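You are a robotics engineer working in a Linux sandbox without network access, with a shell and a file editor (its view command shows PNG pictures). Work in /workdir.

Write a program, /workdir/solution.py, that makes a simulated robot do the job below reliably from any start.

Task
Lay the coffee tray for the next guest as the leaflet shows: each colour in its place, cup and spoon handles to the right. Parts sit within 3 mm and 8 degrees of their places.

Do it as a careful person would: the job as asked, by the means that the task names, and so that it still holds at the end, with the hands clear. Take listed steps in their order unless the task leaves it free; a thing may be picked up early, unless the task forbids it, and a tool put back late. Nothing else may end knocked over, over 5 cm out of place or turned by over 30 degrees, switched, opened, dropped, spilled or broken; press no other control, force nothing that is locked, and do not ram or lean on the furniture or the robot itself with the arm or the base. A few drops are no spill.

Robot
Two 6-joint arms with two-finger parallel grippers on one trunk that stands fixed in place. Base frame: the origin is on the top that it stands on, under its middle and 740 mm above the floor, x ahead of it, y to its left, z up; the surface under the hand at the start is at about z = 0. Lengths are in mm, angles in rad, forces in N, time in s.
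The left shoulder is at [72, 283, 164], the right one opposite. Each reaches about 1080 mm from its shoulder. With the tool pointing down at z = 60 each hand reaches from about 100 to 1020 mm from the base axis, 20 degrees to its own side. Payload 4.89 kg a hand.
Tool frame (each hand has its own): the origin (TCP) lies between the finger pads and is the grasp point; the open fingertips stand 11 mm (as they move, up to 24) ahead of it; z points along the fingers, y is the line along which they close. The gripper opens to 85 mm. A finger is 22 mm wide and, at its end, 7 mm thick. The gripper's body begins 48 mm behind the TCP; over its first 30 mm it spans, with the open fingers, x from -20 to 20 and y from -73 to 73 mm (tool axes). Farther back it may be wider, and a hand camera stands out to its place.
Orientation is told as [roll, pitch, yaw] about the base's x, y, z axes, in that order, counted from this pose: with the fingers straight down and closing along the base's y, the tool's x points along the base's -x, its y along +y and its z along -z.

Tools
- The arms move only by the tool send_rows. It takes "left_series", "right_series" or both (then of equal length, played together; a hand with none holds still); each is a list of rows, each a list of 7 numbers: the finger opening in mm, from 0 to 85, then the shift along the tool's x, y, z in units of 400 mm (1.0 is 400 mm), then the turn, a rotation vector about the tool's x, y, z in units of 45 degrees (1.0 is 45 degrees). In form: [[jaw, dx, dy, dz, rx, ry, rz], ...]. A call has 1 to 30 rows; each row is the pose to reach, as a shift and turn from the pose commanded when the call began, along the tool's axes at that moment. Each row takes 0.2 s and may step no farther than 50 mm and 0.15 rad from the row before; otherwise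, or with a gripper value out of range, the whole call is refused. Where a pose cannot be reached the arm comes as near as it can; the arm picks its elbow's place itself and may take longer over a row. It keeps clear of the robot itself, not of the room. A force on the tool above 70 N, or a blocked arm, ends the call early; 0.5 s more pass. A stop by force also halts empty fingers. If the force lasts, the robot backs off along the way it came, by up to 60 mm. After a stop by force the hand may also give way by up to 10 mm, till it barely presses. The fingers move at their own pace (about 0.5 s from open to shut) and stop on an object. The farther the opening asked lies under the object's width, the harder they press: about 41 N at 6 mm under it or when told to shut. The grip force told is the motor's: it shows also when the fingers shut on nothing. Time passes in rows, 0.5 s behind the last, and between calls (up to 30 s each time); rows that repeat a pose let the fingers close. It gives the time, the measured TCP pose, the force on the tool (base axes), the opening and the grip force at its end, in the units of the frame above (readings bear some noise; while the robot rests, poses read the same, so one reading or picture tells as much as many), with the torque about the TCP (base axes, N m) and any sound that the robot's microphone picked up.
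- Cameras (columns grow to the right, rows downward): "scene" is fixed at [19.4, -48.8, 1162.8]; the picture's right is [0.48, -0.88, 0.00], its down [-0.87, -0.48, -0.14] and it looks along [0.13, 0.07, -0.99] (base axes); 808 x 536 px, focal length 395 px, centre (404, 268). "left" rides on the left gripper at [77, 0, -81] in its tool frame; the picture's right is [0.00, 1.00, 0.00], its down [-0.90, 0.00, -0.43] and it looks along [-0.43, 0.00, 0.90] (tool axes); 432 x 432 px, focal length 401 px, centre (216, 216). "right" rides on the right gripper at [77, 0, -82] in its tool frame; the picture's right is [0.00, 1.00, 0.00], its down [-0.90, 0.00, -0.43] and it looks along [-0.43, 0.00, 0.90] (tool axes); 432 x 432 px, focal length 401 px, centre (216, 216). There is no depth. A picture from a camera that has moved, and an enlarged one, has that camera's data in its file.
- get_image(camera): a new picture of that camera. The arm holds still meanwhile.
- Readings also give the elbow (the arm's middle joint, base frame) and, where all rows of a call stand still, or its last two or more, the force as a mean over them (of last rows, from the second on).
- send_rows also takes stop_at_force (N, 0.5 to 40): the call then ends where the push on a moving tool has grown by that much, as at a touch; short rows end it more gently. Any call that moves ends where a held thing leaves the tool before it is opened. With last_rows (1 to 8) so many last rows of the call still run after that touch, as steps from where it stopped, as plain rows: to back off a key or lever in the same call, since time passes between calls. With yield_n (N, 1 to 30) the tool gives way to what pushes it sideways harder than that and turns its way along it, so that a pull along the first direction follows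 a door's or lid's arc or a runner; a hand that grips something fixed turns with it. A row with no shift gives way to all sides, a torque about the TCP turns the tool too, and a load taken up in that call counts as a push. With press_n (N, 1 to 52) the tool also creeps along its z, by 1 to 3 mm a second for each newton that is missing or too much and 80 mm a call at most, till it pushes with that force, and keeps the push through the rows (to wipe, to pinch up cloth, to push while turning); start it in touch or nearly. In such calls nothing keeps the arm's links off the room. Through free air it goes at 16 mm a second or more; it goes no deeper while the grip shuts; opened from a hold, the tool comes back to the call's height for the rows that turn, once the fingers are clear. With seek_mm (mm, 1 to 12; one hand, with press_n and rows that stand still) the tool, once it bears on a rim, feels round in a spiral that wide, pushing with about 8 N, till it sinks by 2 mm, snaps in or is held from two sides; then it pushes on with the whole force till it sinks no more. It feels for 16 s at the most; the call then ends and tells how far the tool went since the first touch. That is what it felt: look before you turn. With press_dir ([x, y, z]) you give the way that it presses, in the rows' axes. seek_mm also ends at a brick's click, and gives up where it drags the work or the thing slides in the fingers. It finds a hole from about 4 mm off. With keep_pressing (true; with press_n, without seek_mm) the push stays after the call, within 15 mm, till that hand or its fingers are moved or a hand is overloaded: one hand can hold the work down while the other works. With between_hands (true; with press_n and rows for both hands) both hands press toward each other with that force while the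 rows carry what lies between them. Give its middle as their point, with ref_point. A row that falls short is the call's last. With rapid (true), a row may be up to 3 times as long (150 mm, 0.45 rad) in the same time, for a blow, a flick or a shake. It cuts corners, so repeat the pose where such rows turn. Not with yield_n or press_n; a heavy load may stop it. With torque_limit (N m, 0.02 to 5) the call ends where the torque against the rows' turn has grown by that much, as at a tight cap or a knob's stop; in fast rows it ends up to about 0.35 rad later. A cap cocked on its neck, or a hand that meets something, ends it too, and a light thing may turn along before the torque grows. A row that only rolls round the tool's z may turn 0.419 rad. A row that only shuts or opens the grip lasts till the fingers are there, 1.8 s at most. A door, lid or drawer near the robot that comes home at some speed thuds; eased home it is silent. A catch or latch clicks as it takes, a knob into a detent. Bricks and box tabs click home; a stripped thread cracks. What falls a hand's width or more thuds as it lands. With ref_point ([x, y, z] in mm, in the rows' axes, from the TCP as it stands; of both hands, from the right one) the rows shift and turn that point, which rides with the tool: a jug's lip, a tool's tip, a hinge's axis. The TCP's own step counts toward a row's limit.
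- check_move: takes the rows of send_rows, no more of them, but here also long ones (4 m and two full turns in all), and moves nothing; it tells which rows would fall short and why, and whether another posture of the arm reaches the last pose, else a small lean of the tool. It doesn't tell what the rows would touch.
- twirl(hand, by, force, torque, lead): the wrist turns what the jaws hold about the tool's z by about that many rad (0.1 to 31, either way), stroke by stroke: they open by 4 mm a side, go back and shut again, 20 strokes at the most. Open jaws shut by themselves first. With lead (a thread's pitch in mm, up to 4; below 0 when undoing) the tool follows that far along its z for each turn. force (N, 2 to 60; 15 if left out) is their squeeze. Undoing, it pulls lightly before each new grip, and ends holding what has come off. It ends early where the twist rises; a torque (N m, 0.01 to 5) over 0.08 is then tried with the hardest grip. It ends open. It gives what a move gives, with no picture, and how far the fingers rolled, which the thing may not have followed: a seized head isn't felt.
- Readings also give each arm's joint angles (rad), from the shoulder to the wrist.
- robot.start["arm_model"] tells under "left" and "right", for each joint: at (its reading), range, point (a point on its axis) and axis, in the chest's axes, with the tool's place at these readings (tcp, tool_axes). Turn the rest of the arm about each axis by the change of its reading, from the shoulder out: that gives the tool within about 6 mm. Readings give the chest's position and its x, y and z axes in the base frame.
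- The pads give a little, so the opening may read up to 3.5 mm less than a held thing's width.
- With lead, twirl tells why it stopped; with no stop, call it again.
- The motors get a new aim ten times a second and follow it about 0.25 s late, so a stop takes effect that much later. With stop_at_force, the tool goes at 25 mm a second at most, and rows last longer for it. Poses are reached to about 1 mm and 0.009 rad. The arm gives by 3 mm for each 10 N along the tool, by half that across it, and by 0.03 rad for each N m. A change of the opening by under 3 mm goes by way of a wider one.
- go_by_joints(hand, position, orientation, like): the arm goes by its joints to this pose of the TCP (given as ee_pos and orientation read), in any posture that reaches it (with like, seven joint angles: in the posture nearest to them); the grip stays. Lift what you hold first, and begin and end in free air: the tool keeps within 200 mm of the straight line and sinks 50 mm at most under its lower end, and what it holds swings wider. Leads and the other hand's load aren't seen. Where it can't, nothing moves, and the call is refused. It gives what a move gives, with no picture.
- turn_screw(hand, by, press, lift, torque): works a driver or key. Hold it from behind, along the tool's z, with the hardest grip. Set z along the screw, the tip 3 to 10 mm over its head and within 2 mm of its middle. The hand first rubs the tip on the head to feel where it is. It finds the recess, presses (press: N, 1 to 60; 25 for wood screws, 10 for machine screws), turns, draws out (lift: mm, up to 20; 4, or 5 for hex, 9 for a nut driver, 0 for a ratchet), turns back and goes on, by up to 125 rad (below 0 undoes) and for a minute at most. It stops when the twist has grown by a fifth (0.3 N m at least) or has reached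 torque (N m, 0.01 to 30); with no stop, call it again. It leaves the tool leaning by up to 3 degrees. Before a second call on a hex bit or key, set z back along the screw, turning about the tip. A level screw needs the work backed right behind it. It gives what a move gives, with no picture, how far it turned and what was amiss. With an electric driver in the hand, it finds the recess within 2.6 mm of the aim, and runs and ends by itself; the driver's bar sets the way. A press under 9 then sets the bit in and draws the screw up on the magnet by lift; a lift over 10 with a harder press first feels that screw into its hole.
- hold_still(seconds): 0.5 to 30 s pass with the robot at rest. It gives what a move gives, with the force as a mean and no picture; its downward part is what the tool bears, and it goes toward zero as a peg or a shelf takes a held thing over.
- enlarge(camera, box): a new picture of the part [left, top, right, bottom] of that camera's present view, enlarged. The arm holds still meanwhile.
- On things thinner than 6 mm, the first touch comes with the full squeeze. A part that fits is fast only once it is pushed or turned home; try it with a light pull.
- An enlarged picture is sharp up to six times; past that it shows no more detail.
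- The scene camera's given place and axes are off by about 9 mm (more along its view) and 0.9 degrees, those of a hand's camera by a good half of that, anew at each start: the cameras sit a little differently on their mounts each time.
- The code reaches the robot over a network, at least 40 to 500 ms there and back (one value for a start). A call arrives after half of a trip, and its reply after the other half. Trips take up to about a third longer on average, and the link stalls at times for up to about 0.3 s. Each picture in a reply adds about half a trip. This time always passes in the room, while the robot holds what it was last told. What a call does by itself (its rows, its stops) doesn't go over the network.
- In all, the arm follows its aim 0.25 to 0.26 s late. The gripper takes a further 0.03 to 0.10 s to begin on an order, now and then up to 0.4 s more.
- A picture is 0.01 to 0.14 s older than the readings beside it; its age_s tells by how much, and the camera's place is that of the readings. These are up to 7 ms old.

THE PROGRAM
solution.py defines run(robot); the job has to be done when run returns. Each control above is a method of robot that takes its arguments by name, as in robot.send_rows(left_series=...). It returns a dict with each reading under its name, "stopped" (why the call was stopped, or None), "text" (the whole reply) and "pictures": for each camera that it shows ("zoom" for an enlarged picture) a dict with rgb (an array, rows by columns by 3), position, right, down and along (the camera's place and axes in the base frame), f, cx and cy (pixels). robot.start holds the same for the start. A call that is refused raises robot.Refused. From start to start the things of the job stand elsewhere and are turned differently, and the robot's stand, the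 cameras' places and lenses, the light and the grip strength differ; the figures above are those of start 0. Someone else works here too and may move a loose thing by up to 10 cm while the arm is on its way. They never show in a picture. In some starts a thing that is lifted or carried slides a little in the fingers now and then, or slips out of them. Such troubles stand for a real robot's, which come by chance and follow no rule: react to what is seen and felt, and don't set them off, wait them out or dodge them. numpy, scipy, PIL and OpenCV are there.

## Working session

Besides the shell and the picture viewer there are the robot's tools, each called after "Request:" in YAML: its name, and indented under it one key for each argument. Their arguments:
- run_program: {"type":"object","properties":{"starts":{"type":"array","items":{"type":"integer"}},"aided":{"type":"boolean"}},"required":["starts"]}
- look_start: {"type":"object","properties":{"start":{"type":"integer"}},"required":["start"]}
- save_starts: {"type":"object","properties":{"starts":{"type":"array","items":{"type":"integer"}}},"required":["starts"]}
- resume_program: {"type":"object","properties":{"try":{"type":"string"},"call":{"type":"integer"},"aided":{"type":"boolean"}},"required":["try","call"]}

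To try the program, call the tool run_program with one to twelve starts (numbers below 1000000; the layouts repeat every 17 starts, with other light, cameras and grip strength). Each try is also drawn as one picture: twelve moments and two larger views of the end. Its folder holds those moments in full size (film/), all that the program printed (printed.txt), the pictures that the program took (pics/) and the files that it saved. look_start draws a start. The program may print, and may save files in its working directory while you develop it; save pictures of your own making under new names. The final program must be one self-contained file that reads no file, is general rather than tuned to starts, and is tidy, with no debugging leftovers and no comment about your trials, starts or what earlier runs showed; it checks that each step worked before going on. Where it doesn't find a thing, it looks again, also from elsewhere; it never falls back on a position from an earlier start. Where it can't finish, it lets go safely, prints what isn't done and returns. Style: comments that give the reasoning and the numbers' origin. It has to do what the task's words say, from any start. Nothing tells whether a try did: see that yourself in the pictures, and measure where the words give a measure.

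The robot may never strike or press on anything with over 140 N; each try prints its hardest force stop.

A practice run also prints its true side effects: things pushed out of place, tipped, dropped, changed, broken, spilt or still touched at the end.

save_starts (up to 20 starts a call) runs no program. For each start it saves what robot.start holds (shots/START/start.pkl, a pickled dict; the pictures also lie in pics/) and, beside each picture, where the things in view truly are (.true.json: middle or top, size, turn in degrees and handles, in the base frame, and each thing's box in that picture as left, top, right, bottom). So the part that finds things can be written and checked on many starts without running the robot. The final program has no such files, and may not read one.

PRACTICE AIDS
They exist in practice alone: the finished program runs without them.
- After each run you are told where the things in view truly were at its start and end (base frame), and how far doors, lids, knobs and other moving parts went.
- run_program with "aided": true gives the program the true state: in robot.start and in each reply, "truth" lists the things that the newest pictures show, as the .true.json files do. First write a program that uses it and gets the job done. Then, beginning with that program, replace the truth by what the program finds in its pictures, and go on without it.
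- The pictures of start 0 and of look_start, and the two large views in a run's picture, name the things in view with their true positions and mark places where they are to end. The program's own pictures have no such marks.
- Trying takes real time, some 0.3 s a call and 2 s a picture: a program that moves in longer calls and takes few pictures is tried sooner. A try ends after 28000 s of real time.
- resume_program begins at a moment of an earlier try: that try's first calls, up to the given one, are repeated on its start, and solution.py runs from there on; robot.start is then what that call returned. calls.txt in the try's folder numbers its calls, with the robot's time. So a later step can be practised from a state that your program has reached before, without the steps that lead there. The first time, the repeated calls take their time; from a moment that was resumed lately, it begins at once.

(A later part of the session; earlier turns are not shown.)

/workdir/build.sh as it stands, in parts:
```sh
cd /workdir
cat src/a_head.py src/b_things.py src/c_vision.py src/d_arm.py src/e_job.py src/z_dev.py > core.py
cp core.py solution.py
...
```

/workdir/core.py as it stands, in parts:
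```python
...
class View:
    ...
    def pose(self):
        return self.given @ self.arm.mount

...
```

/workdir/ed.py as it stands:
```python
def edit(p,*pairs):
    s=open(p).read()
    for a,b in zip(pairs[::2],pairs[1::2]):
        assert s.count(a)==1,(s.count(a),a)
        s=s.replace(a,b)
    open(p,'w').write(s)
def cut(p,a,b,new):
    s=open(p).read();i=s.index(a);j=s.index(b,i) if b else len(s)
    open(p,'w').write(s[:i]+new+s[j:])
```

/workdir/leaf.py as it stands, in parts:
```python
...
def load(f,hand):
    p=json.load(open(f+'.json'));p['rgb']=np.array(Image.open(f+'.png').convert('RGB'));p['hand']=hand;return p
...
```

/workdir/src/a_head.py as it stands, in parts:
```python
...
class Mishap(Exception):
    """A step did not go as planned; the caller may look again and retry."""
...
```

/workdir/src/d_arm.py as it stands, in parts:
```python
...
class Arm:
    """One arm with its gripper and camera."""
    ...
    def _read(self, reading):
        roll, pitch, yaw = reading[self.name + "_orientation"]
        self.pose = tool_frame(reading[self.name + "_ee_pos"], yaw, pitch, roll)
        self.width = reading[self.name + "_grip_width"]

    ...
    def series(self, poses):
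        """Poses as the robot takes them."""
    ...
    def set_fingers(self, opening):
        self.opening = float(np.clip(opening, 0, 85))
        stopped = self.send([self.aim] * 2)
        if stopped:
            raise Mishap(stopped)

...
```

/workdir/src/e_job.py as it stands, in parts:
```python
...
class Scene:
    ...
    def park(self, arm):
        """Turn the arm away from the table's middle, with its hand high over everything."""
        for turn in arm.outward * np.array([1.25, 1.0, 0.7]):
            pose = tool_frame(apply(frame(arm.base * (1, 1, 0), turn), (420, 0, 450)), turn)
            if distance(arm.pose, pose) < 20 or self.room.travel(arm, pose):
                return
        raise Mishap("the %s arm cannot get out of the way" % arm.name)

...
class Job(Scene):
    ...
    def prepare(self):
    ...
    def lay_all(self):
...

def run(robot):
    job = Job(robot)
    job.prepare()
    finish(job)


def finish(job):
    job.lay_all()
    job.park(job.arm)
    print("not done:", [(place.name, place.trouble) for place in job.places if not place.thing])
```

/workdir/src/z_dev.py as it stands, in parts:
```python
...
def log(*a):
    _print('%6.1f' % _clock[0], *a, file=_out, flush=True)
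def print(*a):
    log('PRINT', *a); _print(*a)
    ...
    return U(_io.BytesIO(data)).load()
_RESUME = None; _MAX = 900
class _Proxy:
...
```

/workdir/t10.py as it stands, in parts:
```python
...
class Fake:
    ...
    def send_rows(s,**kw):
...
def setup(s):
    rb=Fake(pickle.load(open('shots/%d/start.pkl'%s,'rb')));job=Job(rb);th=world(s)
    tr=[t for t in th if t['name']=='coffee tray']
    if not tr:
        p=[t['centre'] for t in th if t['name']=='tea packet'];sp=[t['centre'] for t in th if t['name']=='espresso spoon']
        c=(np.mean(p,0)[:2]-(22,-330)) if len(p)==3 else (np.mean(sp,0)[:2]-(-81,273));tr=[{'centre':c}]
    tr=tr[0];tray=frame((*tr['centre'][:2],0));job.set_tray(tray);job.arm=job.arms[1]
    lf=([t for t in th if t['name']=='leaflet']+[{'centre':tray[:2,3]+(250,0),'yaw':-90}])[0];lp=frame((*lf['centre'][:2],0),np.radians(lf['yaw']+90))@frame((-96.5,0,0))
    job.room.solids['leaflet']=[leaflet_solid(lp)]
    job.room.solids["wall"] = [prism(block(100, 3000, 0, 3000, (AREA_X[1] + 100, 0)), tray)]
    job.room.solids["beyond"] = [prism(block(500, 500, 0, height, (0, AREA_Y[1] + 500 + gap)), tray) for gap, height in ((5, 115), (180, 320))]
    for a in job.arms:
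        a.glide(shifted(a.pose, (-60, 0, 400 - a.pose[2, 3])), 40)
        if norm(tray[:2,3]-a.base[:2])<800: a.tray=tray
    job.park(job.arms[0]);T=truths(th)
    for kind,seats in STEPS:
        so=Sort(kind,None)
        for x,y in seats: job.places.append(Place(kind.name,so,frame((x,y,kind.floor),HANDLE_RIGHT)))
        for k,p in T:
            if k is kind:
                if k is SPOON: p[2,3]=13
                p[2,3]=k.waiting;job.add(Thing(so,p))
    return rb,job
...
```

```bash
cd /workdir && for d in runs/01[3-7]*; do awk -v d=$d '/== /{cur=$0} /close /{cl=$0} /MISHAP!|slipped/{print d, cur, "|", substr($0,1,70), "|", substr(cl,index(cl,"TRUE-est"),60)}' $d/dev.txt; done | cut -c1-220 | grep -v "cannot be laid"; python3 - <<'E'
from ed import *
edit('t10.py',"    tr=tr[0];","    tr=tr[0]\n    sp=[t for t in th if t['name']=='espresso spoon']\n    if len(sp)<2:\n        th=[t for t in th if t not in sp]+[{'name':'espresso spoon','centre':[tr['centre'][0]+dx,tr['centre'][1]+272,16],'yaw':-90,'tilt':0} for dx in(-98.5,-63.5)]\n    ")
E
python3 t10.py 9 1 11 13
```

```text
runs/016_start2  310.9 == capsule 1 |  329.6 MISHAP! stopped in row 10 (right hand): the held thing left the | TRUE-est [ 1.8 -0.4  0.7] yaw  tilt 0
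runs/016_start2  389.7 == capsule 2 |  410.1 MISHAP! stopped in row 20 (right hand): the held thing left the | TRUE-est [ 1.1 -0.8  0.7] yaw  tilt 0
runs/017_start7  455.7 == cup 1 |  470.1 MISHAP! stopped in row 1 (left hand): the held thing left the t | TRUE-est [0.  1.4 0.1] yaw -0.0 tilt 0
runs/017_start7  567.5 == cup 2 |  584.5 MISHAP! stopped in row 5 (left hand): the held thing left the t | TRUE-est [0.1 0.1 0.1] yaw -0.1 tilt 0
runs/017_start8  329.4 == capsule 4 |  337.3 MISHAP! it is not where it was seen | TRUE-est [96.8 17.7  0.7] yaw  tilt 0
runs/017_start9  507.0 == cup 2 |  955.4 MISHAP! it is not where it was seen | TRUE-est [ 84.4 -23.5   0.1] yaw -1.5 tilt 0
runs/017_start9 1201.1 == spoon 2 | 1239.5 MISHAP! it is not where it was seen | TRUE-est [0.1 2.5 2.5] yaw -0.4 tilt 49
runs/017_start9 1201.1 == spoon 2 | 1349.2 MISHAP! it is not where it was seen | TRUE-est [-1.5 -2.9  2.5] yaw -6.1 tilt 49Traceback (most recent call last):
  File "/workdir/t10.py", line 53, in <module>
    rb,job=setup(s);out=[];t0=time.time()
           ~~~~~^^^
  File "/workdir/t10.py", line 41, in setup
    job.park(job.arms[0]);T=truths(th)
                            ~~~~~~^^^^
  File "/workdir/t5.py", line 11, in truths
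    c[2]=t['foot_top_z'][0]
         ~^^^^^^^^^^^^^^
KeyError: 'foot_top_z'
```

```bash
cd /workdir && sed -i "s/'yaw':-90,'tilt':0} for dx/'yaw':-90,'tilt':0,'foot_top_z':[13,18]} for dx/" t10.py && python3 t10.py 9 1 11 13 | sed 's/.*lid/lid/'
```

```text
lid:r c0 p-0 n31 | cup:r c9 p22 n14 | cup:r c11 p22 n23 | spo:r c4 p-8 n24 | spo:r c22 p-0 n25
lid:l c0 p-0 n24 | cup:l c2 p-0 n30 | cup:l c0 p-0 n22 | spo:l c2 p8 n23 | spo:l c5 p8 n23
lid:l c0 p-0 n29 | cup:l c2 p-0 n22 | cup? | spo:l c4 p15 n24 | spo:l c4 p-0 n23
lid:l c0 p-0 n28 | cup:l c10 p15 n15 | cup? | spo:l c1 p-0 n24 | spo:l c3 p-0 n23
```

```bash
cd /workdir && cat > e2.py <<'E'
from ed import *
s=open('src/e_job.py').read()
i=s.index('def run(robot):')
s=s[:i]+'''def run(robot):
    job = Job(robot)
    finish(job)


def finish(job):
    for _ in range(2):
        try:
            if not job.places:
                job.prepare()
            job.lay_all()
            break
        except Mishap as mishap:
            print("Interrupted: %s." % mishap)
    for arm in job.arms:
        with suppress(Mishap):
            job.park(arm)
    undone = [place for place in job.places if not place.thing]
    for place in undone:
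        print("Not done: %s (%s)." % (place.name, place.trouble))
    if not undone:
        print("The tray is laid." if job.places else "Not done: nothing is laid.")
'''
open('src/e_job.py','w').write(s)
edit('src/z_dev.py',"_RESUME = None; _MAX = 900","""_RESUME = None; _MAX = 1500
_DROP = {}
_cur = [None]
_lay = Job.lay
def _lay2(self, place):
    _cur[0] = place.name; return _lay(self, place)
Job.lay = _lay2
_follow = Arm.follow
def _follow2(self, poses):
    poses = list(poses)
    if len(self.load) and _cur[0] in _DROP and len(poses) > 9:
        k = int(_DROP.pop(_cur[0]) * (len(poses) - 1)) + 1; o = self.opening
        if k > 26: _follow(self, poses[:k - 20]); poses = poses[k - 20:]; k = 20
        rows = self.series(poses[:k + 3])[self.name + '_series']
        for r in rows[k:]: r[0] = min(85, self.width + 10)
        self._read(self.robot.send_rows(**{self.name + '_series': rows})); self.aim = self.pose
        self.set_fingers(o); log('FORCED DROP', self.pose[:3, 3], self.width)
        raise Mishap('the held thing left the tool')
    return _follow(self, poses)
Arm.follow = _follow2""")
E
python3 e2.py && cat build.sh && sh build.sh
```

```text
cd /workdir
cat src/a_head.py src/b_things.py src/c_vision.py src/d_arm.py src/e_job.py src/z_dev.py > core.py
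cp core.py solution.py
python3 -c "import core"
if [ -n "$1" ]; then python3 -c "
import pickle,base64
L=pickle.load(open('$1/log.pkl','rb'))
open('solution.py','a').write('_RESUME=(%d,%r)\\n'%($2,base64.b64encode(L['states'][$2])))"; fi
```

Request:
run_program:
  starts: [9]
  aided: true

```text
start 9: the program ran to its end; ended at 578 s after 368 calls; force stops 0; side effects: none; picture: runs/019_start9/film.png
truly, at the start (base frame, mm): tea packet middle [328.0, -840.0, 38.0], turned -90.0 degrees; tea packet middle [373.0, -840.0, 38.0], turned -90.0 degrees; tea packet middle [283.0, -840.0, 38.0], turned -90.0 degrees; coffee capsule middle [245.0, -1016.0, 15.0], turned 65.0 degrees; coffee capsule middle [322.0, -955.0, 15.0], turned -126.0 degrees; coffee capsule middle [463.0, -925.0, 15.0], turned 43.0 degrees; coffee capsule middle [466.0, -815.0, 15.0], turned -25.0 degrees; milk pot middle [59.0, -609.0, 14.0], turned 112.0 degrees; milk pot middle [59.0, -849.0, 14.0], turned 112.0 degrees; sugar pot middle [69.0, -228.0, 22.0], turned 51.0 degrees; sugar pot lid middle [565.0, -170.0, 14.0], turned 20.0 degrees; espresso cup middle [330.0, -265.0, 28.0], turned -88.0 degrees; espresso cup middle [272.0, -117.0, 28.0], turned -100.0 degrees; lamp shade middle [388.0, 75.0, 54.0], turned -90.0 degrees; shade finial middle [223.0, 50.0, 14.0], turned -90.0 degrees; opal tube middle [348.0, 225.0, 45.0], turned -90.0 degrees
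truly, at the end (base frame, mm): tea packet middle [388.0, -382.0, 52.0], turned -90.0 degrees; tea packet middle [388.0, -454.0, 52.0], turned -90.0 degrees; tea packet middle [388.0, -526.0, 52.0], turned -90.0 degrees; coffee capsule middle [318.0, -423.0, 24.0], turned -112.0 degrees; coffee capsule middle [318.0, -474.0, 24.0], turned 35.0 degrees; coffee capsule middle [317.0, -526.0, 24.0], turned -25.0 degrees; milk pot middle [302.0, -650.0, 23.0], turned -112.0 degrees; milk pot middle [303.0, -594.0, 23.0], turned 171.0 degrees; sugar pot middle [370.0, -635.0, 31.0], turned -69.0 degrees; sugar pot lid middle [371.0, -635.0, 60.0], turned -40.0 degrees; espresso cup middle [243.0, -485.0, 37.0], turned -93.0 degrees; espresso cup middle [244.0, -391.0, 37.0], turned -91.0 degrees; espresso spoon middle [254.0, -616.0, 28.0], turned -90.0 degrees; espresso spoon middle [220.0, -616.0, 28.0], turned -90.0 degrees
The tray is laid.
real 448 cpu 75 views 78
```

```bash
cd /workdir && python3 sm.py 30 runs/019_start9; sh build.sh; echo "_DROP.update({'tea packet 1':0.3,'tea packet 3':0.95,'capsule 2':0.4,'milk pot 1':0.3,'sugar pot':0.4,'lid':0.3,'spoon 1':0.3,'spoon 2':0.9})" >> solution.py
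```

```text
##### runs/019_start9 setup 89.0 end 577.9 seeks 3 refused 0
```

Request:
run_program:
  starts: [3]
  aided: true

```text
start 3: the program ran to its end; ended at 4792 s after 1501 calls; force stops 0; side effects: none; picture: runs/020_start3/film.png
truly, at the start (base frame, mm): tea packet middle [378.0, -290.0, 38.0], turned -90.0 degrees; tea packet middle [423.0, -290.0, 38.0], turned -90.0 degrees; tea packet middle [333.0, -290.0, 38.0], turned -90.0 degrees; coffee capsule middle [532.0, -224.0, 15.0], turned 125.0 degrees; coffee capsule middle [236.0, -226.0, 15.0], turned -161.0 degrees; coffee capsule middle [521.0, -302.0, 15.0], turned -22.0 degrees; milk pot middle [235.0, -340.0, 14.0], turned 134.0 degrees; milk pot middle [490.0, -406.0, 14.0], turned -155.0 degrees; sugar pot middle [574.0, 305.0, 22.0], turned -6.0 degrees; sugar pot lid middle [478.0, 370.0, 14.0], turned -106.0 degrees; espresso cup middle [369.0, 354.0, 28.0], turned 77.0 degrees; espresso cup middle [460.0, 469.0, 28.0], turned 129.0 degrees; espresso spoon middle [257.0, 313.0, 15.0], turned -90.0 degrees; espresso spoon middle [293.0, 313.0, 15.0], turned -90.0 degrees; leaflet middle [626.0, 42.0, 133.0], turned -90.0 degrees; coffee tray middle [356.0, 40.0, 19.0], turned -90.0 degrees
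truly, at the end (base frame, mm): sugar pot lid middle [478.0, 370.0, 14.0], turned -106.0 degrees; lamp shade middle [438.0, 625.0, 54.0], turned -90.0 degrees; leaflet middle [626.0, 42.0, 133.0], turned -90.0 degrees
(thing.pose, kind.middle), 25 + abs(kind.points).max())
  File "solution.py", line 992, in enlarge
    return self.look([left, top, left + 2 * half, top + 2 * half])
           ~~~~~~~~~^^^^^^^^^^^^^^^^^^^^^^^^^^^^^^^^^^^^^^^^^^^^^^
  File "solution.py", line 986, in look
    return View(self.robot.enlarge(camera=self.name, box=box)["pictures"]["zoom"], self)
                ~~~~~~~~~~~~~~~~~~^^^^^^^^^^^^^^^^^^^^^^^^^^^
  File "solution.py", line 1991, in g
    if s.n > _MAX: raise SystemError("too many calls")
                   ^^^^^^^^^^^^^^^^^^^^^^^^^^^^^^^^^^^
SystemError: too many calls

real 5237 cpu 2194 views 414
```

```bash
cd /workdir; grep -v "in hand\|stray\|  tray \|  over\|  down\|zoom\|check " runs/020_start3/dev.txt | sed -n '20,125p' | cut -c1-175
```

```text
 133.0    seen 27 tea packet 0.88 [ 423.89 -290.65]
 133.0    seen 27 milk pot 0.88 [ 491.35 -406.91]
 133.0    seen 27 capsule 0.86 [ 520.76 -303.01]
 133.0    seen 27 tea packet 0.86 [ 333.91 -290.59]
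 133.0    seen 27 tea packet 0.84 [ 378.88 -290.73]
 133.0    seen 27 capsule 0.82 [ 532.92 -224.16]
 133.0    seen 27 capsule 0.74 [ 237.29 -226.07]
 133.0 == tea packet 1
 133.0    checkpoint 74
 140.9 plan right True 1.2 [90. -0.  0.]
 142.4   close 28 0.94 0.83 [ 378.22 -290.61    5.  ] [-0.66  0.11] -90.0 TRUE-est [-0.2  0.6  0.1] yaw -0.0 tilt 0
 148.2   grip 9.2 [-0.41  0.22 -1.6 ]
 154.9 FORCED DROP [405.5 -84.2 127.6] 0.2
 154.9 MISHAP! the held thing left the tool
 161.2    seen 29 tea packet 0.88 [ 398.66 -208.03]
 161.2    lead 29 0.88 [ 398.66 -208.03   37.9 ] 0
 192.9    examined 30 31 0.91 [ 397.65 -174.92   28.  ] [ 124.   90. -146.] TRUE-est [-0.6  0.8  0. ] yaw -33.7 tilt 90
 192.9 MISHAP the held thing left the tool
 214.5 plan left True 26.9 [-90.  20.  -0.]
 216.4   close 32 0.95 0.89 [ 397.51 -174.48   28.  ] [-0.13  0.44] 123.3 TRUE-est [-0.3  0.4  0. ] yaw -33.3 tilt 90
 221.8 MISHAP! the fingers touched something
 227.6    seen 33 tea packet 0.86 [ 397.35 -206.25]
 227.6 MISHAP the fingers touched something
 244.5 plan right True 1.1 [90. -0.  0.]
 245.9   close 34 0.77 0.75 [ 397.17 -215.02    5.  ] [-0.18 -8.77] -90.1 TRUE-est [-0.2  8.  -9.9] yaw -179.9 tilt 90
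 251.6   grip 9.4 [-0.12 -1.03  0.3 ]
 258.5   held 35 0.59 [ 0.14  0.07 -1.47] [ 0. -0.  0.] 9.4 TRUE-est [ -1.3   8.2 -11. ] yaw -87.3 tilt 90
 281.1    call 128 SAYS ['the right tool went since the first touch: [0.8, -1.4, -1.7]']
 281.1   seek [ 1.27 -0.64 22.57] None
 286.4 refind tray 0.6979075401810854
 286.4 TRAY MOVED [ 0.26 -0.25] -0.01
 295.2   held 37 0.78 [-4.87  0.12  6.16] [-0.  -2.9  0. ] 9.4 TRUE-est [-0.7  6.2 -4.1] yaw -149.1 tilt 92
 298.1   held 38 0.81 [ 0.05 -0.43  0.13] [ 0. -0. -0.] 9.4 TRUE-est [-1.1  5.5 -3.8] yaw -85.8 tilt 90
 320.7    call 142 SAYS ['the right tool went since the first touch: [1.7, -1.7, -2.0]']
 320.7   seek [-0.11 -2.05 15.84] None
 326.2 refind tray 0.7177159994336093
 326.2 TRAY MOVED [0.17 0.11] 0.0
 335.3   held 40 0.83 [-2.22  0.03 -0.58] [-0. -2. -0.] 8.9 TRUE-est [-1.   5.3 -4.6] yaw -170.1 tilt 92
 358.4    call 153 SAYS ['the right tool went since the first touch: [-0.4, 3.9, -1.6]']
 358.4   seek [-0.11  3.77 15.45] None
 360.1 MISHAP! it would not go into its seat
 369.3   set down [137.1 138.9  73.6] 0
 375.2    seen 41 tea packet 0.87 [138.39 146.24]
 375.2    lead 41 0.87 [138.39 146.24  37.9 ] 0
 407.0    examined 42 43 0.92 [137.84 179.4   28.  ] [ 124.   90. -146.] TRUE-est [-0.9  0.5  0. ] yaw 146.2 tilt 90
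 407.0 MISHAP it would not go into its seat
 431.4 plan left True 7.1 [-90.  60.  -0.]
 433.2   close 44 0.95 0.79 [137.53 179.76  28.  ] [-0.32  0.36] 123.7 TRUE-est [-0.5  0.1  0. ] yaw 146.3 tilt 90
 441.6   grip 8.5 [ 1.37  0.36 -0.63]
 448.9   held 45 0.9 [0.15 0.34 0.45] [ 0. -0.  0.] 8.5 TRUE-est [-0.7 -0.2  0.9] yaw -0.0 tilt 1
 463.1   laid tea packet 1 46 0.89 0.89 [-0.1 -0.9] 0.1 TRUE-est [-0.9  0.4  0.1] yaw -0.0 tilt 0
 463.1 == tea packet 2
 463.1    checkpoint 192
 476.7 plan right True 1.4 [90. -0.  0.]
 478.2   close 47 0.94 0.86 [ 423.42 -291.87    5.  ] [-0.47 -1.21] -90.1 TRUE-est [-0.4  0.9  0.1] yaw 0.1 tilt 0
 483.7   grip 8.5 [-0.77 -0.18 -1.7 ]
 490.7   held 48 0.75 [-0.03 -0.4   0.38] [ 0.  0. -0.] 8.5 TRUE-est [ 0.2  0.1 -0.1] yaw -0.3 tilt 0
 504.0   laid tea packet 2 49 0.87 0.85 [-0.    0.81] -0.2 TRUE-est [-0.2 -0.1  0.1] yaw 0.2 tilt 0
 504.0 == tea packet 3
 504.0    checkpoint 213
 508.7 plan right True 1.3 [90. -0.  0.]
 510.2   close 50 0.93 0.82 [ 333.5  -290.78    5.  ] [-0.41 -0.18] -90.0 TRUE-est [-0.5  0.8  0.1] yaw -0.0 tilt 0
 515.9   grip 8.8 [-0.38 -0.1  -0.9 ]
 523.9 FORCED DROP [437.7  22.3 128.5] 0.0
 523.9 MISHAP! the held thing left the tool
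 529.7    lead 51 0.81 [438.97  27.26  37.  ] 90
 565.4    examined 52 53 0.58 [437.88  62.65  39.7 ] [ 92. -70.  -1.] TRUE-est [-0.5 -1.8  7.8] yaw 178.8 tilt 20
 565.4    lead 51 0.62 [438.97  57.74  41.9 ] 0
 577.1    examined 54 55 0.71 [439.87  17.77  28.43] [91. 20. -1.] TRUE-est [-1.4  0.9 -0.3] yaw -179.8 tilt 20
 577.1 MISHAP the held thing left the tool
 583.8 plan right True 2.2 [91. 20. -1.]
 585.2   close 56 0.84 0.8 [439.52  17.69  28.43] [-0.36 -0.08] 90.8 TRUE-est [-1.1  1.  -0.3] yaw -179.8 tilt 20
 591.5   grip 8.8 [ 0.7   0.05 -0.14]
 604.3   held 57 0.82 [-0.04  0.48 -4.23] [-0.  0. -0.] 8.8 TRUE-est [-0.3 -0.3 -4.4] yaw 179.9 tilt 0
 617.6   laid tea packet 3 58 0.87 0.83 [ 0.87 -0.07] -0.4 TRUE-est [-1.   0.7  0.1] yaw -179.6 tilt 0
 617.6 == capsule 1
 617.6    checkpoint 261
 624.3 plan right True 0.1 [30. -0.  0.]
 627.3   close 59 0.82 0.8 [ 532.31 -224.03    0.  ] [-0.61  0.13] -90.0 TRUE-est [-0.3  0.   0.7] yaw  tilt 0
 632.8   grip 27.5 [-0.03  0.48 -0.02]
 641.0   held 60 0.72 [-0.05 -0.48 -0.28] [ 0.  0. -0.] 27.5 TRUE-est [-0.4  0.8  0. ] yaw  tilt 0
 653.7   laid capsule 1 61 0.95 0.94 [ 0.55 -0.56] -0.0 TRUE-est [-0.8  0.2  0.2] yaw  tilt 0
 653.7 == capsule 2
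 653.7    checkpoint 280
 658.8 plan right True 0.1 [75. -0.  0.]
 661.6   close 62 0.88 0.76 [128.39  10.49   0.  ] [-0.32 -1.11] -90.0 TRUE-est [-0.4  0.5  0.7] yaw  tilt 0
 666.9   grip 27.6 [ 0.06 -0.13 -0.32]
 679.0 FORCED DROP [302.9  94.5  72.5] 20.1
 679.0 MISHAP! the held thing left the tool
 684.9    lead 63 0.67 [156.68  62.3   23.78] 104
 705.8    examined 65 66 0.79 [139.83  62.01  18.24] [-179.   76.  180.] TRUE-est [-0.7  0.7  0.2] yaw  tilt 104
 705.8 MISHAP the held thing left the tool
 729.6 plan left True 16.7 [-179.  -34.    0.]
 732.3   close 67 0.87 0.75 [139.42  62.7   18.24] [-0.41  0.68] -179.4 TRUE-est [-0.3  0.2  0.2] yaw  tilt 104
 738.9   grip 27.4 [-0.24 -0.96 -0.1 ]
 757.7   held 68 0.84 [-1.44  0.1   0.21] [ 0. -0.  0.] 27.4 TRUE-est [-0.6  0.1  1.1] yaw  tilt 3
 782.8    call 323 SAYS ['the left tool went since the first touch: [1.5, 3.9, -0.5]']
 782.8   seek [ 0.63  3.77 -0.73] None
 790.2 TRAY MOVED [-0.46  2.82] -0.08
 790.2   laid capsule 2 69 0.96 0.85 [0.81 0.84] -0.0 TRUE-est [-0.5 -0.2  0.2] yaw  tilt 0
 790.2 == capsule 3
 790.2    checkpoint 328
 805.5 plan right True 0.1 [45. -0.  0.]
 808.3   close 70 0.86 0.81 [ 236.67 -225.81    0.  ] [-0.62  0.27] -90.0 TRUE-est [-0.7 -0.2  0.7] yaw  tilt 0
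 813.8   grip 28.2 [0.05 0.2  0.18]
 827.7   held 71 0.73 [ 0.08 -0.41  0.29] [0. 0. 0.] 28.2 TRUE-est [-0.2  0.   0.5] yaw  tilt 0
```

View /workdir/runs/020_start3/film.png

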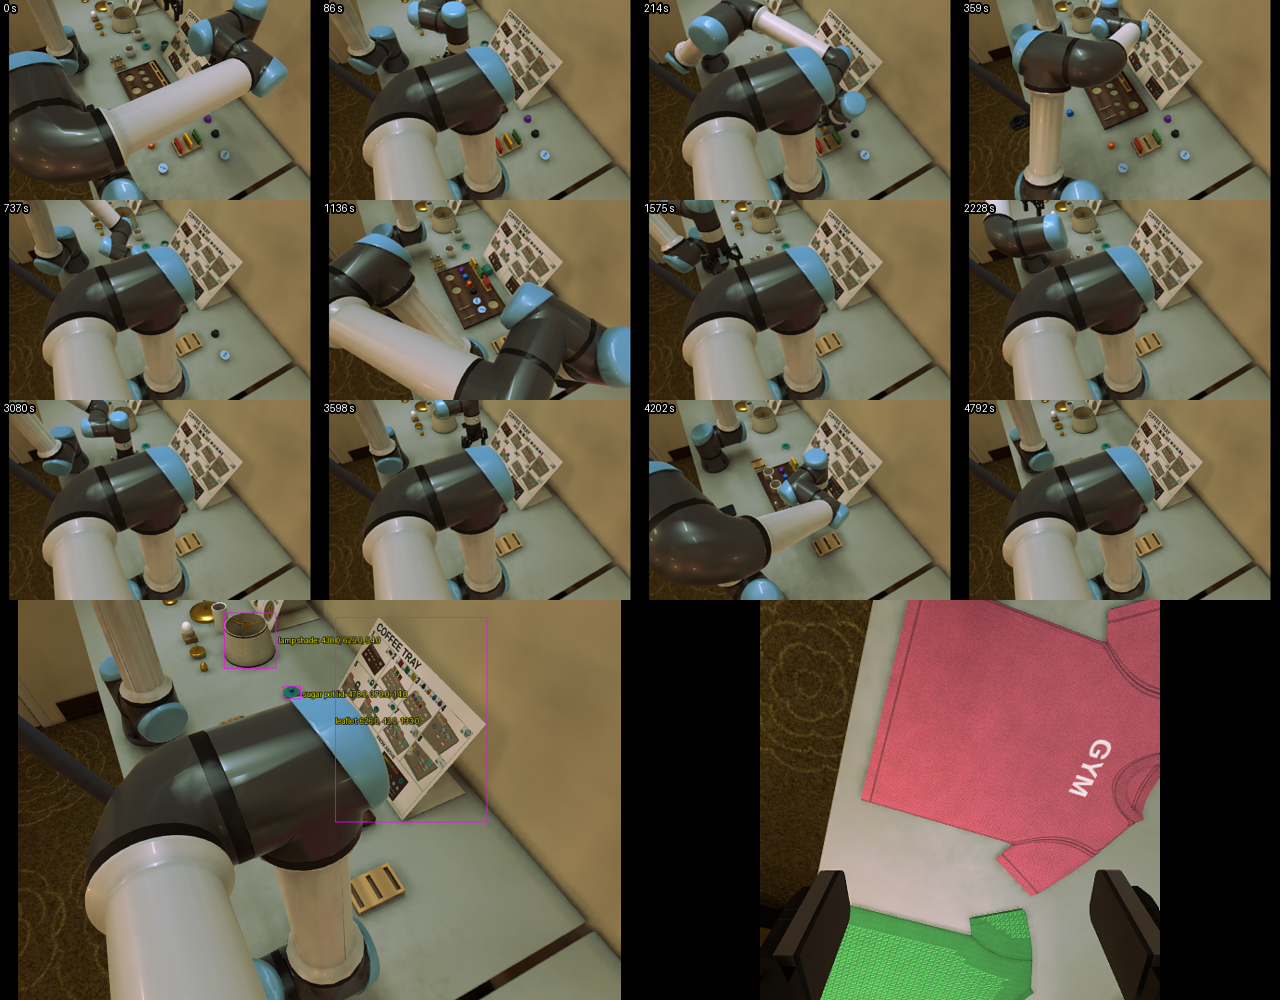

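```bash
cd /workdir && grep -v "in hand\|  tray \|  over\|  down\|zoom\|check \|checkpoint" runs/020_start3/dev.txt | awk '$1>860 && $1<2100' | cut -c1-165 | head -120
```

```text
 868.4   held 74 0.76 [-0.25 -0.62  1.56] [ 0. -0. -0.] 27.4 TRUE-est [-0.3 -0.3  1.4] yaw  tilt 0
 881.5   laid capsule 4 75 0.88 0.87 [ 0.53 -0.38] -0.0 TRUE-est [-0.2  1.2  0.2] yaw  tilt 0
 881.5 == milk pot 1
 886.7 plan right True 3.3 [30. 15.  0.]
 889.6   close 76 0.8 0.6 [ 235.67 -340.34    0.  ] [-0.64  0.15] -90.0 TRUE-est [-0.7  0.3 -0.3] yaw  tilt 0
 894.8   grip 37.0 [-0.91 -1.42  0.14]
 901.0 FORCED DROP [ 297.5 -190.7   94.1] 29.7
 901.0 MISHAP! the held thing left the tool
 907.0    seen 77 milk pot 0.98 [ 270.3  -249.21]
 907.0    lead 77 0.98 [ 270.3  -249.21   14.3 ] 0
 928.5      stray ['0.93 t0 z0', '0.85 t0 z-0', '0.85 t0 z-0', '0.85 t1 z-1']
 928.5    examined 78 79 0.75 [ 270.17 -249.18    0.  ] [ 0. -0.  0.] TRUE-est [-0.2  0.2 -0.3] yaw  tilt 0
 928.5 MISHAP the held thing left the tool
 938.6 plan right True 0.1 [-0. -0.  0.]
 941.5   close 80 0.83 0.42 [ 490.31 -406.52    0.  ] [-1.04  0.39] -90.0 TRUE-est [-0.3  0.5 -0.3] yaw  tilt 0
 946.8   grip 37.3 [ 0.41 -0.48  0.31]
 954.1   held 81 0.79 [-0.28 -0.77 -0.34] [0. 0. 0.] 37.3 TRUE-est [-0.1  0.1 -0.1] yaw  tilt 1
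 966.8   laid milk pot 1 82 0.99 0.97 [-0.31  0.  ] -0.0 TRUE-est [-0.3 -0.2 -0.8] yaw  tilt 0
 966.8 == milk pot 2
 971.6 plan right True 1.5 [30. -0.  0.]
 974.5   close 83 0.71 0.5 [ 270.03 -248.99    0.  ] [-0.15  0.19] 0.2 TRUE-est [-0.  -0.  -0.3] yaw  tilt 0
 979.7   grip 37.1 [-0.   -0.94  0.11]
 985.5   held 84 0.84 [ 0.25 -0.49 -0.04] [0. 0. 0.] 37.1 TRUE-est [-0.1 -0.   0.3] yaw  tilt 0
 998.8   laid milk pot 2 85 0.99 0.96 [0.44 0.89] -0.0 TRUE-est [-0.9 -0.1 -0.8] yaw  tilt 0
 998.8 == sugar pot
1012.6 plan left True 2.3 [-60.  -8.   0.]
1014.9   close 86 0.72 0.63 [574.39 304.63   0.  ] [-0.42  0.52] -90.0 TRUE-est [-0.4  0.4  0.2] yaw  tilt 0
1021.3   grip 49.7 [ 0.24 -0.07 -0.41]
1032.7 FORCED DROP [397.2 111.  159. ] 42.6
1032.7 MISHAP! the held thing left the tool
1038.7    lead 87 0.39 [490.68 124.77  34.  ] 90
1066.7      stray ['0.65 t90 z0', '0.62 t92 z1', '0.62 t92 z1', '0.62 t92 z2']
1066.7    examined 88 89 0.29 [498.03 100.37  25.  ] [90. 90.  0.] TRUE-est [ 1.2 -0.2  0. ] yaw  tilt 90
1066.7 MISHAP the held thing left the tool
1181.8    lead 103 0.52 [493.65 117.51  34.  ] 90
1211.9      stray ['0.56 t90 z0', '0.53 t93 z-1', '0.53 t93 z-0', '0.51 t93 z-0']
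1211.9    examined 104 105 0.4 [496.73 144.25  25.  ] [-88.  90.   0.] TRUE-est [ 1.4 -0.5  0. ] yaw  tilt 90
1222.7 MISHAP neither hand can grip it
1222.7 MISHAP neither hand can grip it
1807.4 MISHAP neither hand can grip it
```

```bash
cd /workdir && grep -v "in hand\|  tray \|  over\|  down\|zoom\|check \|checkpoint\|stray" runs/020_start3/dev.txt | awk '$1+0>1800' | cut -c1-150 | awk 'NR<=100'; awk '$1+0>1222 && $1+0<1810' runs/020_start3/dev.txt | cut -c1-150 | head -20
```

```text
1807.4 MISHAP neither hand can grip it
2404.8 MISHAP neither hand can grip it
2568.3    lead 190 0.23 [ 415.91 -272.76   34.  ] 90
2596.1    examined 191 192 0.07 [ 411.77 -297.38   25.  ] [90. 90.  0.] TRUE-est [ 87.3 397.6   0. ] yaw  tilt 90
3051.9 MISHAP neither hand can grip it
3051.9 == lid
3051.9 == cup 1
3059.6 plan left True 2.0 [129.  -0.   0.]
3061.4   close 209 0.74 0.72 [467.47 460.25   0.  ] [-0.38  0.1 ] 128.5 TRUE-est [0.2 0.8 0.1] yaw 0.5 tilt 0
3067.1   grip 53.7 [-0.56 -0.99 -1.05]
3079.6   held 210 0.57 [ 0.03  0.52 -0.49] [ 0. -0.  0.] 53.7 TRUE-est [-1.7 -0.2 -0.1] yaw 1.0 tilt 0
3094.4   laid cup 1 211 0.93 0.78 [-0.01  0.3 ] 0.5 TRUE-est [-1.9  0.1 -0.4] yaw -0.4 tilt 0
3094.4 == cup 2
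3103.2 plan left True 1.5 [76. -0.  0.]
3105.0   close 212 0.71 0.67 [366.57 342.46   0.  ] [0.06 0.09] 76.4 TRUE-est [0.9 0.6 0.1] yaw 0.6 tilt 0
3110.8   grip 52.8 [-1.25 -0.34  0.65]
3128.1   held 213 0.57 [-0.02  0.32  0.01] [-0. -0.  0.] 52.8 TRUE-est [-1.8 -0.3 -0. ] yaw 0.4 tilt 0
3143.3   laid cup 2 214 0.94 0.72 [-0.34 -0.13] 0.3 TRUE-est [-1.3 -0.5 -0.4] yaw -0.2 tilt 0
3143.3 == spoon 1
3147.3 plan left True 4.2 [-90.  15.   0.]
3150.6   close 215 0.89 0.85 [257.88 312.01  13.  ] [0.37 0.13] -89.6 TRUE-est [-0.9  0.8 -0.5] yaw -0.4 tilt 0
3155.8   grip 8.3 [0.4  0.53 1.03]
3162.4 FORCED DROP [279.1 133.2 126.9] 0.2
3162.4 MISHAP! the held thing left the tool
3168.1    lead 216 0.69 [211.22 248.38  11.5 ] 0
3192.8    examined 217 218 0.42 [210.79 249.44   0.  ] [176.  -0.   0.] TRUE-est [ 0.1  0.6 -0.5] yaw -0.7 tilt 2
3192.8    lead 216 0.48 [288.41 235.98  11.5 ] 0
3203.4    examined 219 220 0.32 [292.95 226.94  16.69] [-0. -1. 52.] TRUE-est [-81.8  25.  -16.2] yaw 175.2 tilt 2
3203.4    lead 216 0.47 [420.49 227.31  11.5 ] 0
3214.2    examined 221 222 0.11 [420.02 226.34  18.  ] [180.  -0.   0.] TRUE-est [-127.2   86.7   -5.5] yaw 90.1 tilt 0
3214.2    lead 216 0.47 [257.42 260.77  11.5 ] 0
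3224.9    examined 223 224 0.27 [287.12 236.83   0.  ] [-15.  -0.   0.] TRUE-est [-76.   13.1  -0.5] yaw -170.0 tilt 2
3224.9 MISHAP the held thing left the tool
3234.2 plan left True 1.1 [-89.  -0.   0.]
3237.4   close 225 0.8 0.79 [293.67 311.86  13.  ] [-0.53  0.01] -90.6 TRUE-est [-0.7  1.  -0.5] yaw 0.6 tilt 0
3242.4   grip 8.0 [-0.17 -0.49 -0.72]
3250.1   held 226 0.74 [-0.19 -0.01  0.54] [0. 0. 0.] 8.0 TRUE-est [0.3 0.8 0.5] yaw 0.5 tilt 0
3262.7   laid spoon 1 227 0.97 0.58 [ 0.18 -0.48] 0.2 TRUE-est [-0.2  0.2 -1. ] yaw -0.0 tilt 0
3262.7 == spoon 2
3267.9 plan left True 39.9 [-4.  8.  0.]
3271.8   close 228 0.72 0.59 [210.52 249.31   0.  ] [-0.27 -0.13] 175.2 TRUE-est [ 0.3  0.7 -0.5] yaw -0.2 tilt 2
3276.6   grip 7.9 [ 0.01  0.45 -0.03]
3291.0 FORCED DROP [268.7 -70.9  81. ] 0.1
3291.0 MISHAP! the held thing left the tool
3296.8    lead 229 0.8 [252.72 -42.62  11.5 ] 0
3329.3    examined 230 231 0.5 [252.79 -43.98  18.  ] [-96.  -0.   0.] TRUE-est [ 0.2 -0.2  3.5] yaw -0.1 tilt 3
3329.3    lead 229 0.44 [242.82 -85.94  11.5 ] 0
3340.3    examined 232 233 0.13 [250.5  -70.48  26.5 ] [-96.  -0.   0.] TRUE-est [ 2.5 26.3 -5. ] yaw -0.1 tilt 3
3340.3    lead 229 0.43 [ 324.86 -140.75   11.5 ] 0
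3351.5    examined 234 235 0.3 [ 292.58 -142.6    14.09] [179.  -1. -20.] TRUE-est [11.3 78.5 11.6] yaw 90.6 tilt 0
3351.5    lead 229 0.41 [ 405.66 -140.75   11.5 ] 0
3362.5    examined 236 237 0.27 [ 422.56 -141.36   -0.65] [-177.   25.  -52.] TRUE-est [-118.2   78.4   27.2] yaw 86.8 tilt 0
3362.5 MISHAP the held thing left the tool
3374.6 MISHAP neither hand can grip it
3374.6 MISHAP neither hand can grip it
3503.3    lead 269 0.42 [296.79 232.18  11.5 ] 0
3526.7    examined 270 271 0.11 [268.53 223.66   0.  ] [-0. -0.  0.] TRUE-est [ -15.4 -267.7   21.5] yaw -95.9 tilt 3
3526.7    lead 269 0.41 [243.69 194.64  11.5 ] 0
3537.7    examined 272 273 0.26 [245.86 172.71   8.85] [ 89.   2. -59.] TRUE-est [   9.3 -216.6   13.8] yaw 174.6 tilt 3
3537.7    lead 269 0.36 [243.69 105.32  11.5 ] 0
3548.4    examined 274 275 0.2 [242.65  98.45   3.57] [-90.  -3. -53.] TRUE-est [   8.4 -142.7   18.9] yaw -6.3 tilt 3
3548.4    lead 269 0.35 [246.34  12.01  11.5 ] 0
3566.7    examined 276 277 0.29 [246.08   3.5   18.  ] [97. -0.  0.] TRUE-est [  6.9 -47.3   3.5] yaw 167.5 tilt 3
3573.3    lead 278 0.48 [473.33 171.62  11.5 ] 0
3597.6    examined 279 280 0.27 [471.36 163.91   5.74] [92. 14. 19.] TRUE-est [-168.2 -229.4   19.9] yaw 178.3 tilt 0
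3597.6    lead 278 0.46 [470.65 -89.01  11.5 ] 0
3609.2    examined 281 282 0.21 [469.41 -61.14  16.96] [-90.  -4. -44.] TRUE-est [-167.1   -4.1    9.3] yaw -0.1 tilt 0
3609.2    lead 278 0.43 [453.23 115.36  11.5 ] 0
3620.4    examined 283 284 0.09 [471.91 142.49  13.  ] [93. -0.  0.] TRUE-est [-167.9 -207.3   12.5] yaw 177.1 tilt 0
3620.4    lead 278 0.4 [238.15  50.68  11.5 ] 0
3631.0    examined 285 286 0.26 [241.43  21.17  23.76] [92. -3. 48.] TRUE-est [  9.7 -65.   -1.4] yaw 171.9 tilt 3
3637.3    lead 287 0.35 [231.32  -5.3   11.5 ] 0
3663.3    examined 290 291 0.37 [239.39  20.52  27.42] [90.  0. 54.] TRUE-est [ 11.6 -64.4  -4.9] yaw 174.0 tilt 3
3663.3    lead 287 0.33 [255.54  35.45  11.5 ] 0
3674.0    examined 292 293 0.25 [244.71   6.6   18.  ] [99. -0.  0.] TRUE-est [  8.3 -50.5   3.5] yaw 164.7 tilt 3
3674.0    lead 287 0.33 [33.74 40.83 11.5 ] 0
3691.3    examined 294 295 0.22 [ 8.52 29.97 26.5 ] [178.  -0.   0.] TRUE-est [244.3 -74.   -5. ] yaw 86.2 tilt 3
3691.3    lead 287 0.32 [78.52 -1.26 11.5 ] 0
3704.4    examined 296 297 0.08 [83.54  0.75 26.5 ] [127.  -0.   0.] TRUE-est [169.4 -44.6  -5. ] yaw 137.4 tilt 3
3720.5    lead 298 0.59 [241.02 172.87  11.5 ] 0
3752.4    examined 299 300 0.2 [251.07 169.02  25.63] [-90.  -3.  32.] TRUE-est [   3.3 -213.3   -3.7] yaw -6.0 tilt 3
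3752.4    lead 298 0.49 [363.68 224.31  11.5 ] 0
3763.2    examined 301 302 0.34 [388.3  231.03   0.57] [-0. -1. 58.] TRUE-est [-135.1 -272.9   22.1] yaw -95.8 tilt 3
3763.2    lead 298 0.44 [327.39 224.31  11.5 ] 0
3774.1    examined 303 304 0.21 [293.44 222.9    5.7 ] [ -1.   4. -49.] TRUE-est [ -40.4 -268.8   16.7] yaw -94.6 tilt 3
3774.1    lead 298 0.43 [290.73 229.68  11.5 ] 0
3785.0    examined 305 306 0.25 [297.23 228.24   7.06] [-179.   -2.   41.] TRUE-est [ -44.4 -273.9   15.1] yaw 83.2 tilt 3
3792.0    lead 307 0.5 [426.18 235.95  11.5 ] 0
3817.6    examined 308 309 0.28 [407.33 228.6   11.19] [ -0.  -0. -29.] TRUE-est [-103.2 -294.8   14.6] yaw -89.8 tilt 0
3817.6    lead 307 0.37 [434.62 534.65  11.5 ] 0
3828.0    lead 307 0.36 [406.01 530.62  11.5 ] 0
3830.5    lead 307 0.32 [399.28 213.09  11.5 ] 0
3839.5    examined 312 313 0.19 [421.93 222.69  -1.38] [179.  35. -17.] TRUE-est [-116.7 -287.    27.3] yaw 91.2 tilt 0
3847.1    lead 314 0.5 [282.1  255.71  11.5 ] 0
3872.9    examined 315 316 0.21 [293.41 227.76  13.  ] [-1. -0.  0.] TRUE-est [ -40.3 -271.8    8.5] yaw -95.2 tilt 3
3872.9    lead 314 0.35 [286.09 355.93  11.5 ] 0
3891.7    examined 317 318 0.14 [259.22 343.44   0.  ] [176.  -0.   0.] TRUE-est [  -6.4 -387.4   21.5] yaw 87.7 tilt 3
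3891.7    lead 314 0.35 [233.8  286.33  11.5 ] 0
3919.3    examined 319 320 0.21 [255.5 266.3  13. ] [-176.   -0.    0.] TRUE-est [  -2.7 -310.3    8.5] yaw 79.9 tilt 3
3919.3    lead 314 0.29 [233.8  322.65  11.5 ] 0
1222.7 MISHAP neither hand can grip it
1222.7 MISHAP neither hand can grip it
1290.7    zoom 115 sugar pot 0.08 [482.03 373.03] [('lid', 0.89)]
1578.5    zoom 132 sugar pot 0.12 [490.97 359.51] [('lid', 0.89)]
1807.4 MISHAP neither hand can grip it
```

```bash
cd /workdir && cat t12.py; python3 t12.py runs/020_start3 87 88 89 103 104 105 33 34
```

```text
from t5 import *
r=Run(sys.argv[1]);idx=list(map(int,sys.argv[2:]))
ims=[]
for i in idx:
    V=r.V(i);T=truths(r.views[i]['truth'] or [])
    ims.append(draw(V,[(k.shape,p,'%s %.2f'%(k.name[:4],score_of(V,k.shape,p))) for k,p in T if V.shows(p[:3,3])]))
mont(ims,'v/m.png',4,labels=idx)
```

View /workdir/v/m.png

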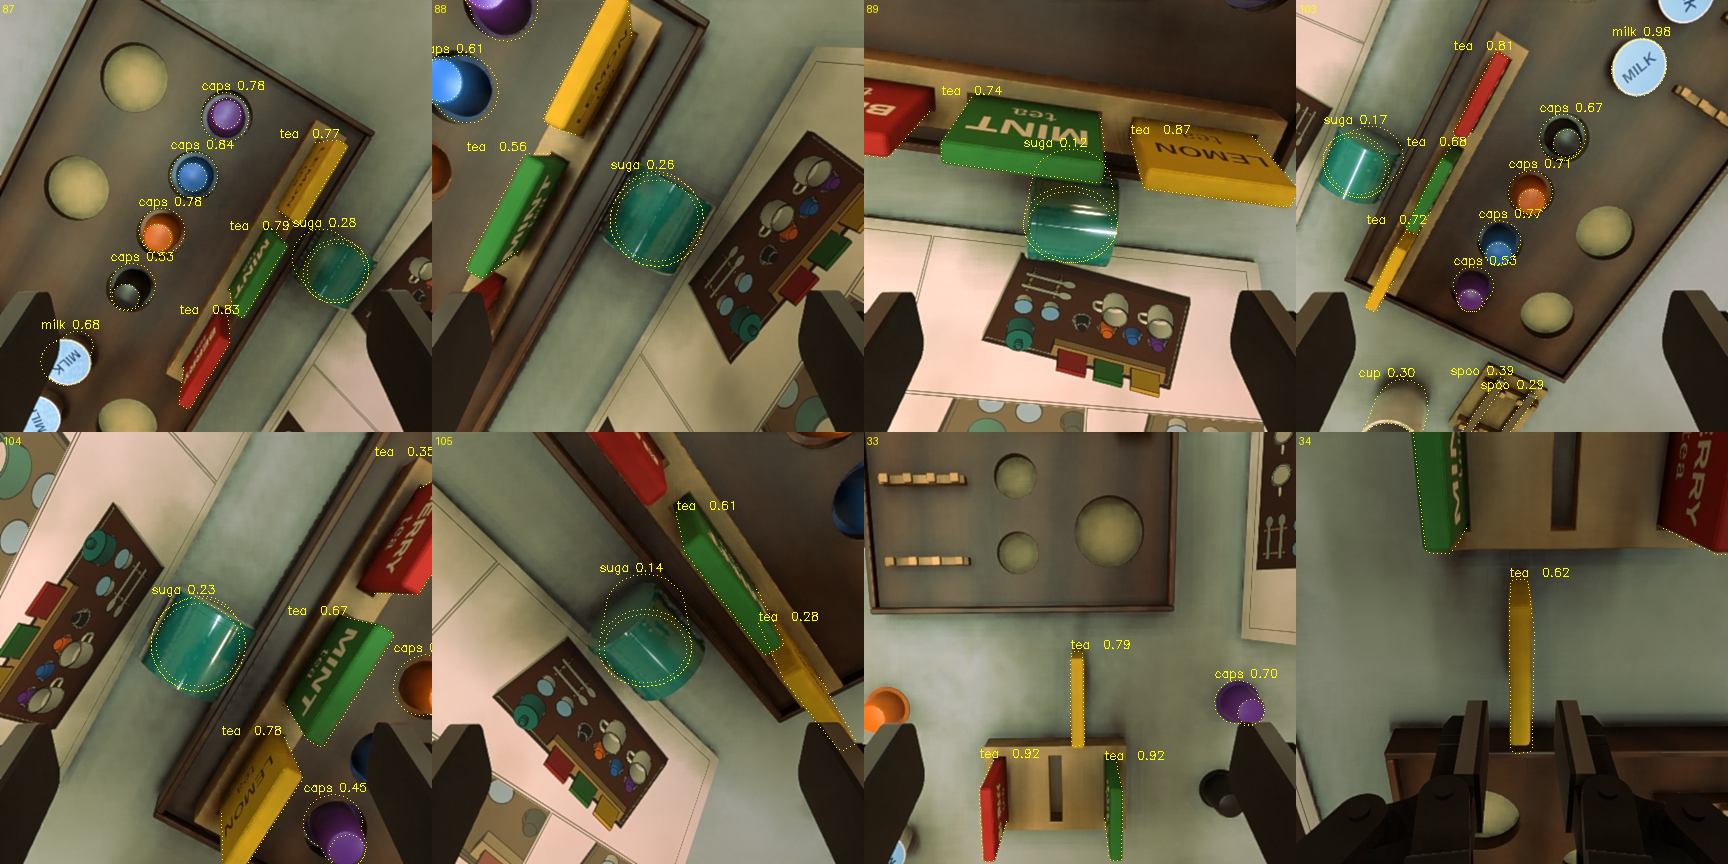

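```bash
cd /workdir && python3 - <<'E'
import pickle,glob,numpy as np
np.set_printoptions(precision=0,suppress=True)
for d in sorted(glob.glob('runs/0[01]*')):
    try: L=pickle.load(open(d+'/log.pkl','rb'))
    except Exception as e: continue
    C=L['calls'];n=0;tg=None
    for i,c in enumerate(C):
        k,kw,r=c[1:] if len(c)==4 else c
        if k!='send_rows': continue
        a='left' if 'left_series' in kw else 'right'
        held=r[a+'_finger_force']>15 and r[a+'_grip_width']>3
        if held and tg is None: tg=r['clock'];n+=1;p0=np.array(r[a+'_ee_pos']);w=r[a+'_grip_width']
        if r.get('stopped') and 'left the' in r['stopped']:
            print(d,'grasp',n,'w',w,'dt %.1f'%(r['clock']-tg),'moved',np.array(r[a+'_ee_pos'])-p0,'rows',len(kw[a+'_series']),r['stopped'][:18])
        if not held: tg=None
E
grep -h "held " runs/01[3-9]*/dev.txt | awk -F'[][]' '{split($2,a," "); if (a[1]^2+a[3]^2>6) print}' | cut -c1-120 | head -30
```

```text
 197.5   held 38 0.81 [ 9.24  0.29 -3.41] [ 0.  11.8 -0. ] 8.8 TRUE-est [ 0.8  2.8 -2.4] yaw -0.3 tilt 0
 228.9   held 40 0.73 [-7.97  0.21  6.78] [0. 0. 0.] 8.8 TRUE-est [ 0.5 -5.5  2.8] yaw -0.0 tilt 12
 289.4   held 46 0.92 [-2.24  0.77  2.46] [-0. -0. -0.] 26.8 TRUE-est [-0.3  1.1  2.7] yaw  tilt 0
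 908.8   held 124 0.45 [28.35  0.2   9.76] [-0.  30.6 -0. ] 53.7 TRUE-est [-1.4  1.9  3. ] yaw -0.4 tilt 42
1090.6   held 146 0.83 [-1.32  0.01  4.16] [-0. -0. -0.] 8.0 TRUE-est [0.6 0.8 3.2] yaw 0.0 tilt 2
1119.0   held 149 0.82 [-1.62  0.12  1.84] [ 0.  -0.1 -0. ] 8.0 TRUE-est [-0.2  1.8  1.9] yaw 0.0 tilt 2
 304.1   held 54 0.76 [0.17 0.21 5.06] [0. 0. 0.] 8.8 TRUE-est [ 0.7 -0.1  0.5] yaw 0.1 tilt 0
 484.8   held 74 0.61 [2.23 0.2  5.12] [0.  6.2 0. ] 27.4 TRUE-est [-0.7  0.7  4.7] yaw  tilt 0
 895.0   held 129 0.68 [ 0.03 -0.16 14.69] [-0.  -0.3  0. ] 53.2 TRUE-est [-1.2 -0.  -0. ] yaw 0.1 tilt 0
 400.1   held 57 0.83 [-1.34 -0.23  5.82] [0.  0.1 0. ] 26.0 TRUE-est [-0.8 -1.3  2.8] yaw  tilt 0
 649.8   held 85 0.83 [ 0.71  0.33 -3.47] [ 0.  -0.1 -0. ] 7.9 TRUE-est [-0.2  1.6 -3.3] yaw -0.1 tilt 0
 394.2   held 55 0.77 [-1.67  0.26  1.88] [ 0. -0. -0.] 27.9 TRUE-est [ 0.1 -0.6  1.7] yaw  tilt 0
 424.0   held 59 0.79 [-2.55 -0.21  2.21] [-0. -0.  0.] 27.5 TRUE-est [-0.5 -0.8  2.5] yaw  tilt 0
 394.9   held 66 0.72 [-4.41 -0.17  5.89] [ 0. -0. -0.] 27.3 TRUE-est [-0.5 -1.1  7.1] yaw  tilt 0
 542.9   held 76 0.8 [-1.89  0.92  2.17] [-0.  -0.3  0. ] 27.8 TRUE-est [ 0.5 -1.6  2.5] yaw  tilt 0
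 552.8   seek [ 0.82  0.07 -2.58] stopped in row 3 (right hand): it sank and bears again, or is held from two sides; the
 419.0   seek [ 0.09 -2.17  3.79] stopped in row 3 (right hand): it sank and bears again, or is held from two sides; the
 372.0   held 51 0.78 [-3.08 -0.47  2.82] [-0.  -0.5 -0. ] 27.3 TRUE-est [-1.5 -1.6  2.8] yaw  tilt 0
 585.2   held 69 0.4 [-0.11  0.5  -2.53] [ 0.  0. -0.] 52.6 TRUE-est [-1.1 -0.5 -3.1] yaw -0.6 tilt 2
 310.6   held 48 0.7 [-0.39 -0.28  2.77] [0. 0. 0.] 27.2 TRUE-est [-0.5  0.4  1.4] yaw  tilt 0
 632.7   held 79 0.88 [ 0.82  0.25 -2.61] [-0. -0.  0.] 8.1 TRUE-est [-0.7  0.9 -2. ] yaw -0.0 tilt 0Traceback (most recent call last):
  File "<stdin>", line 6, in <module>
TypeError: list indices must be integers or slices, not str
```

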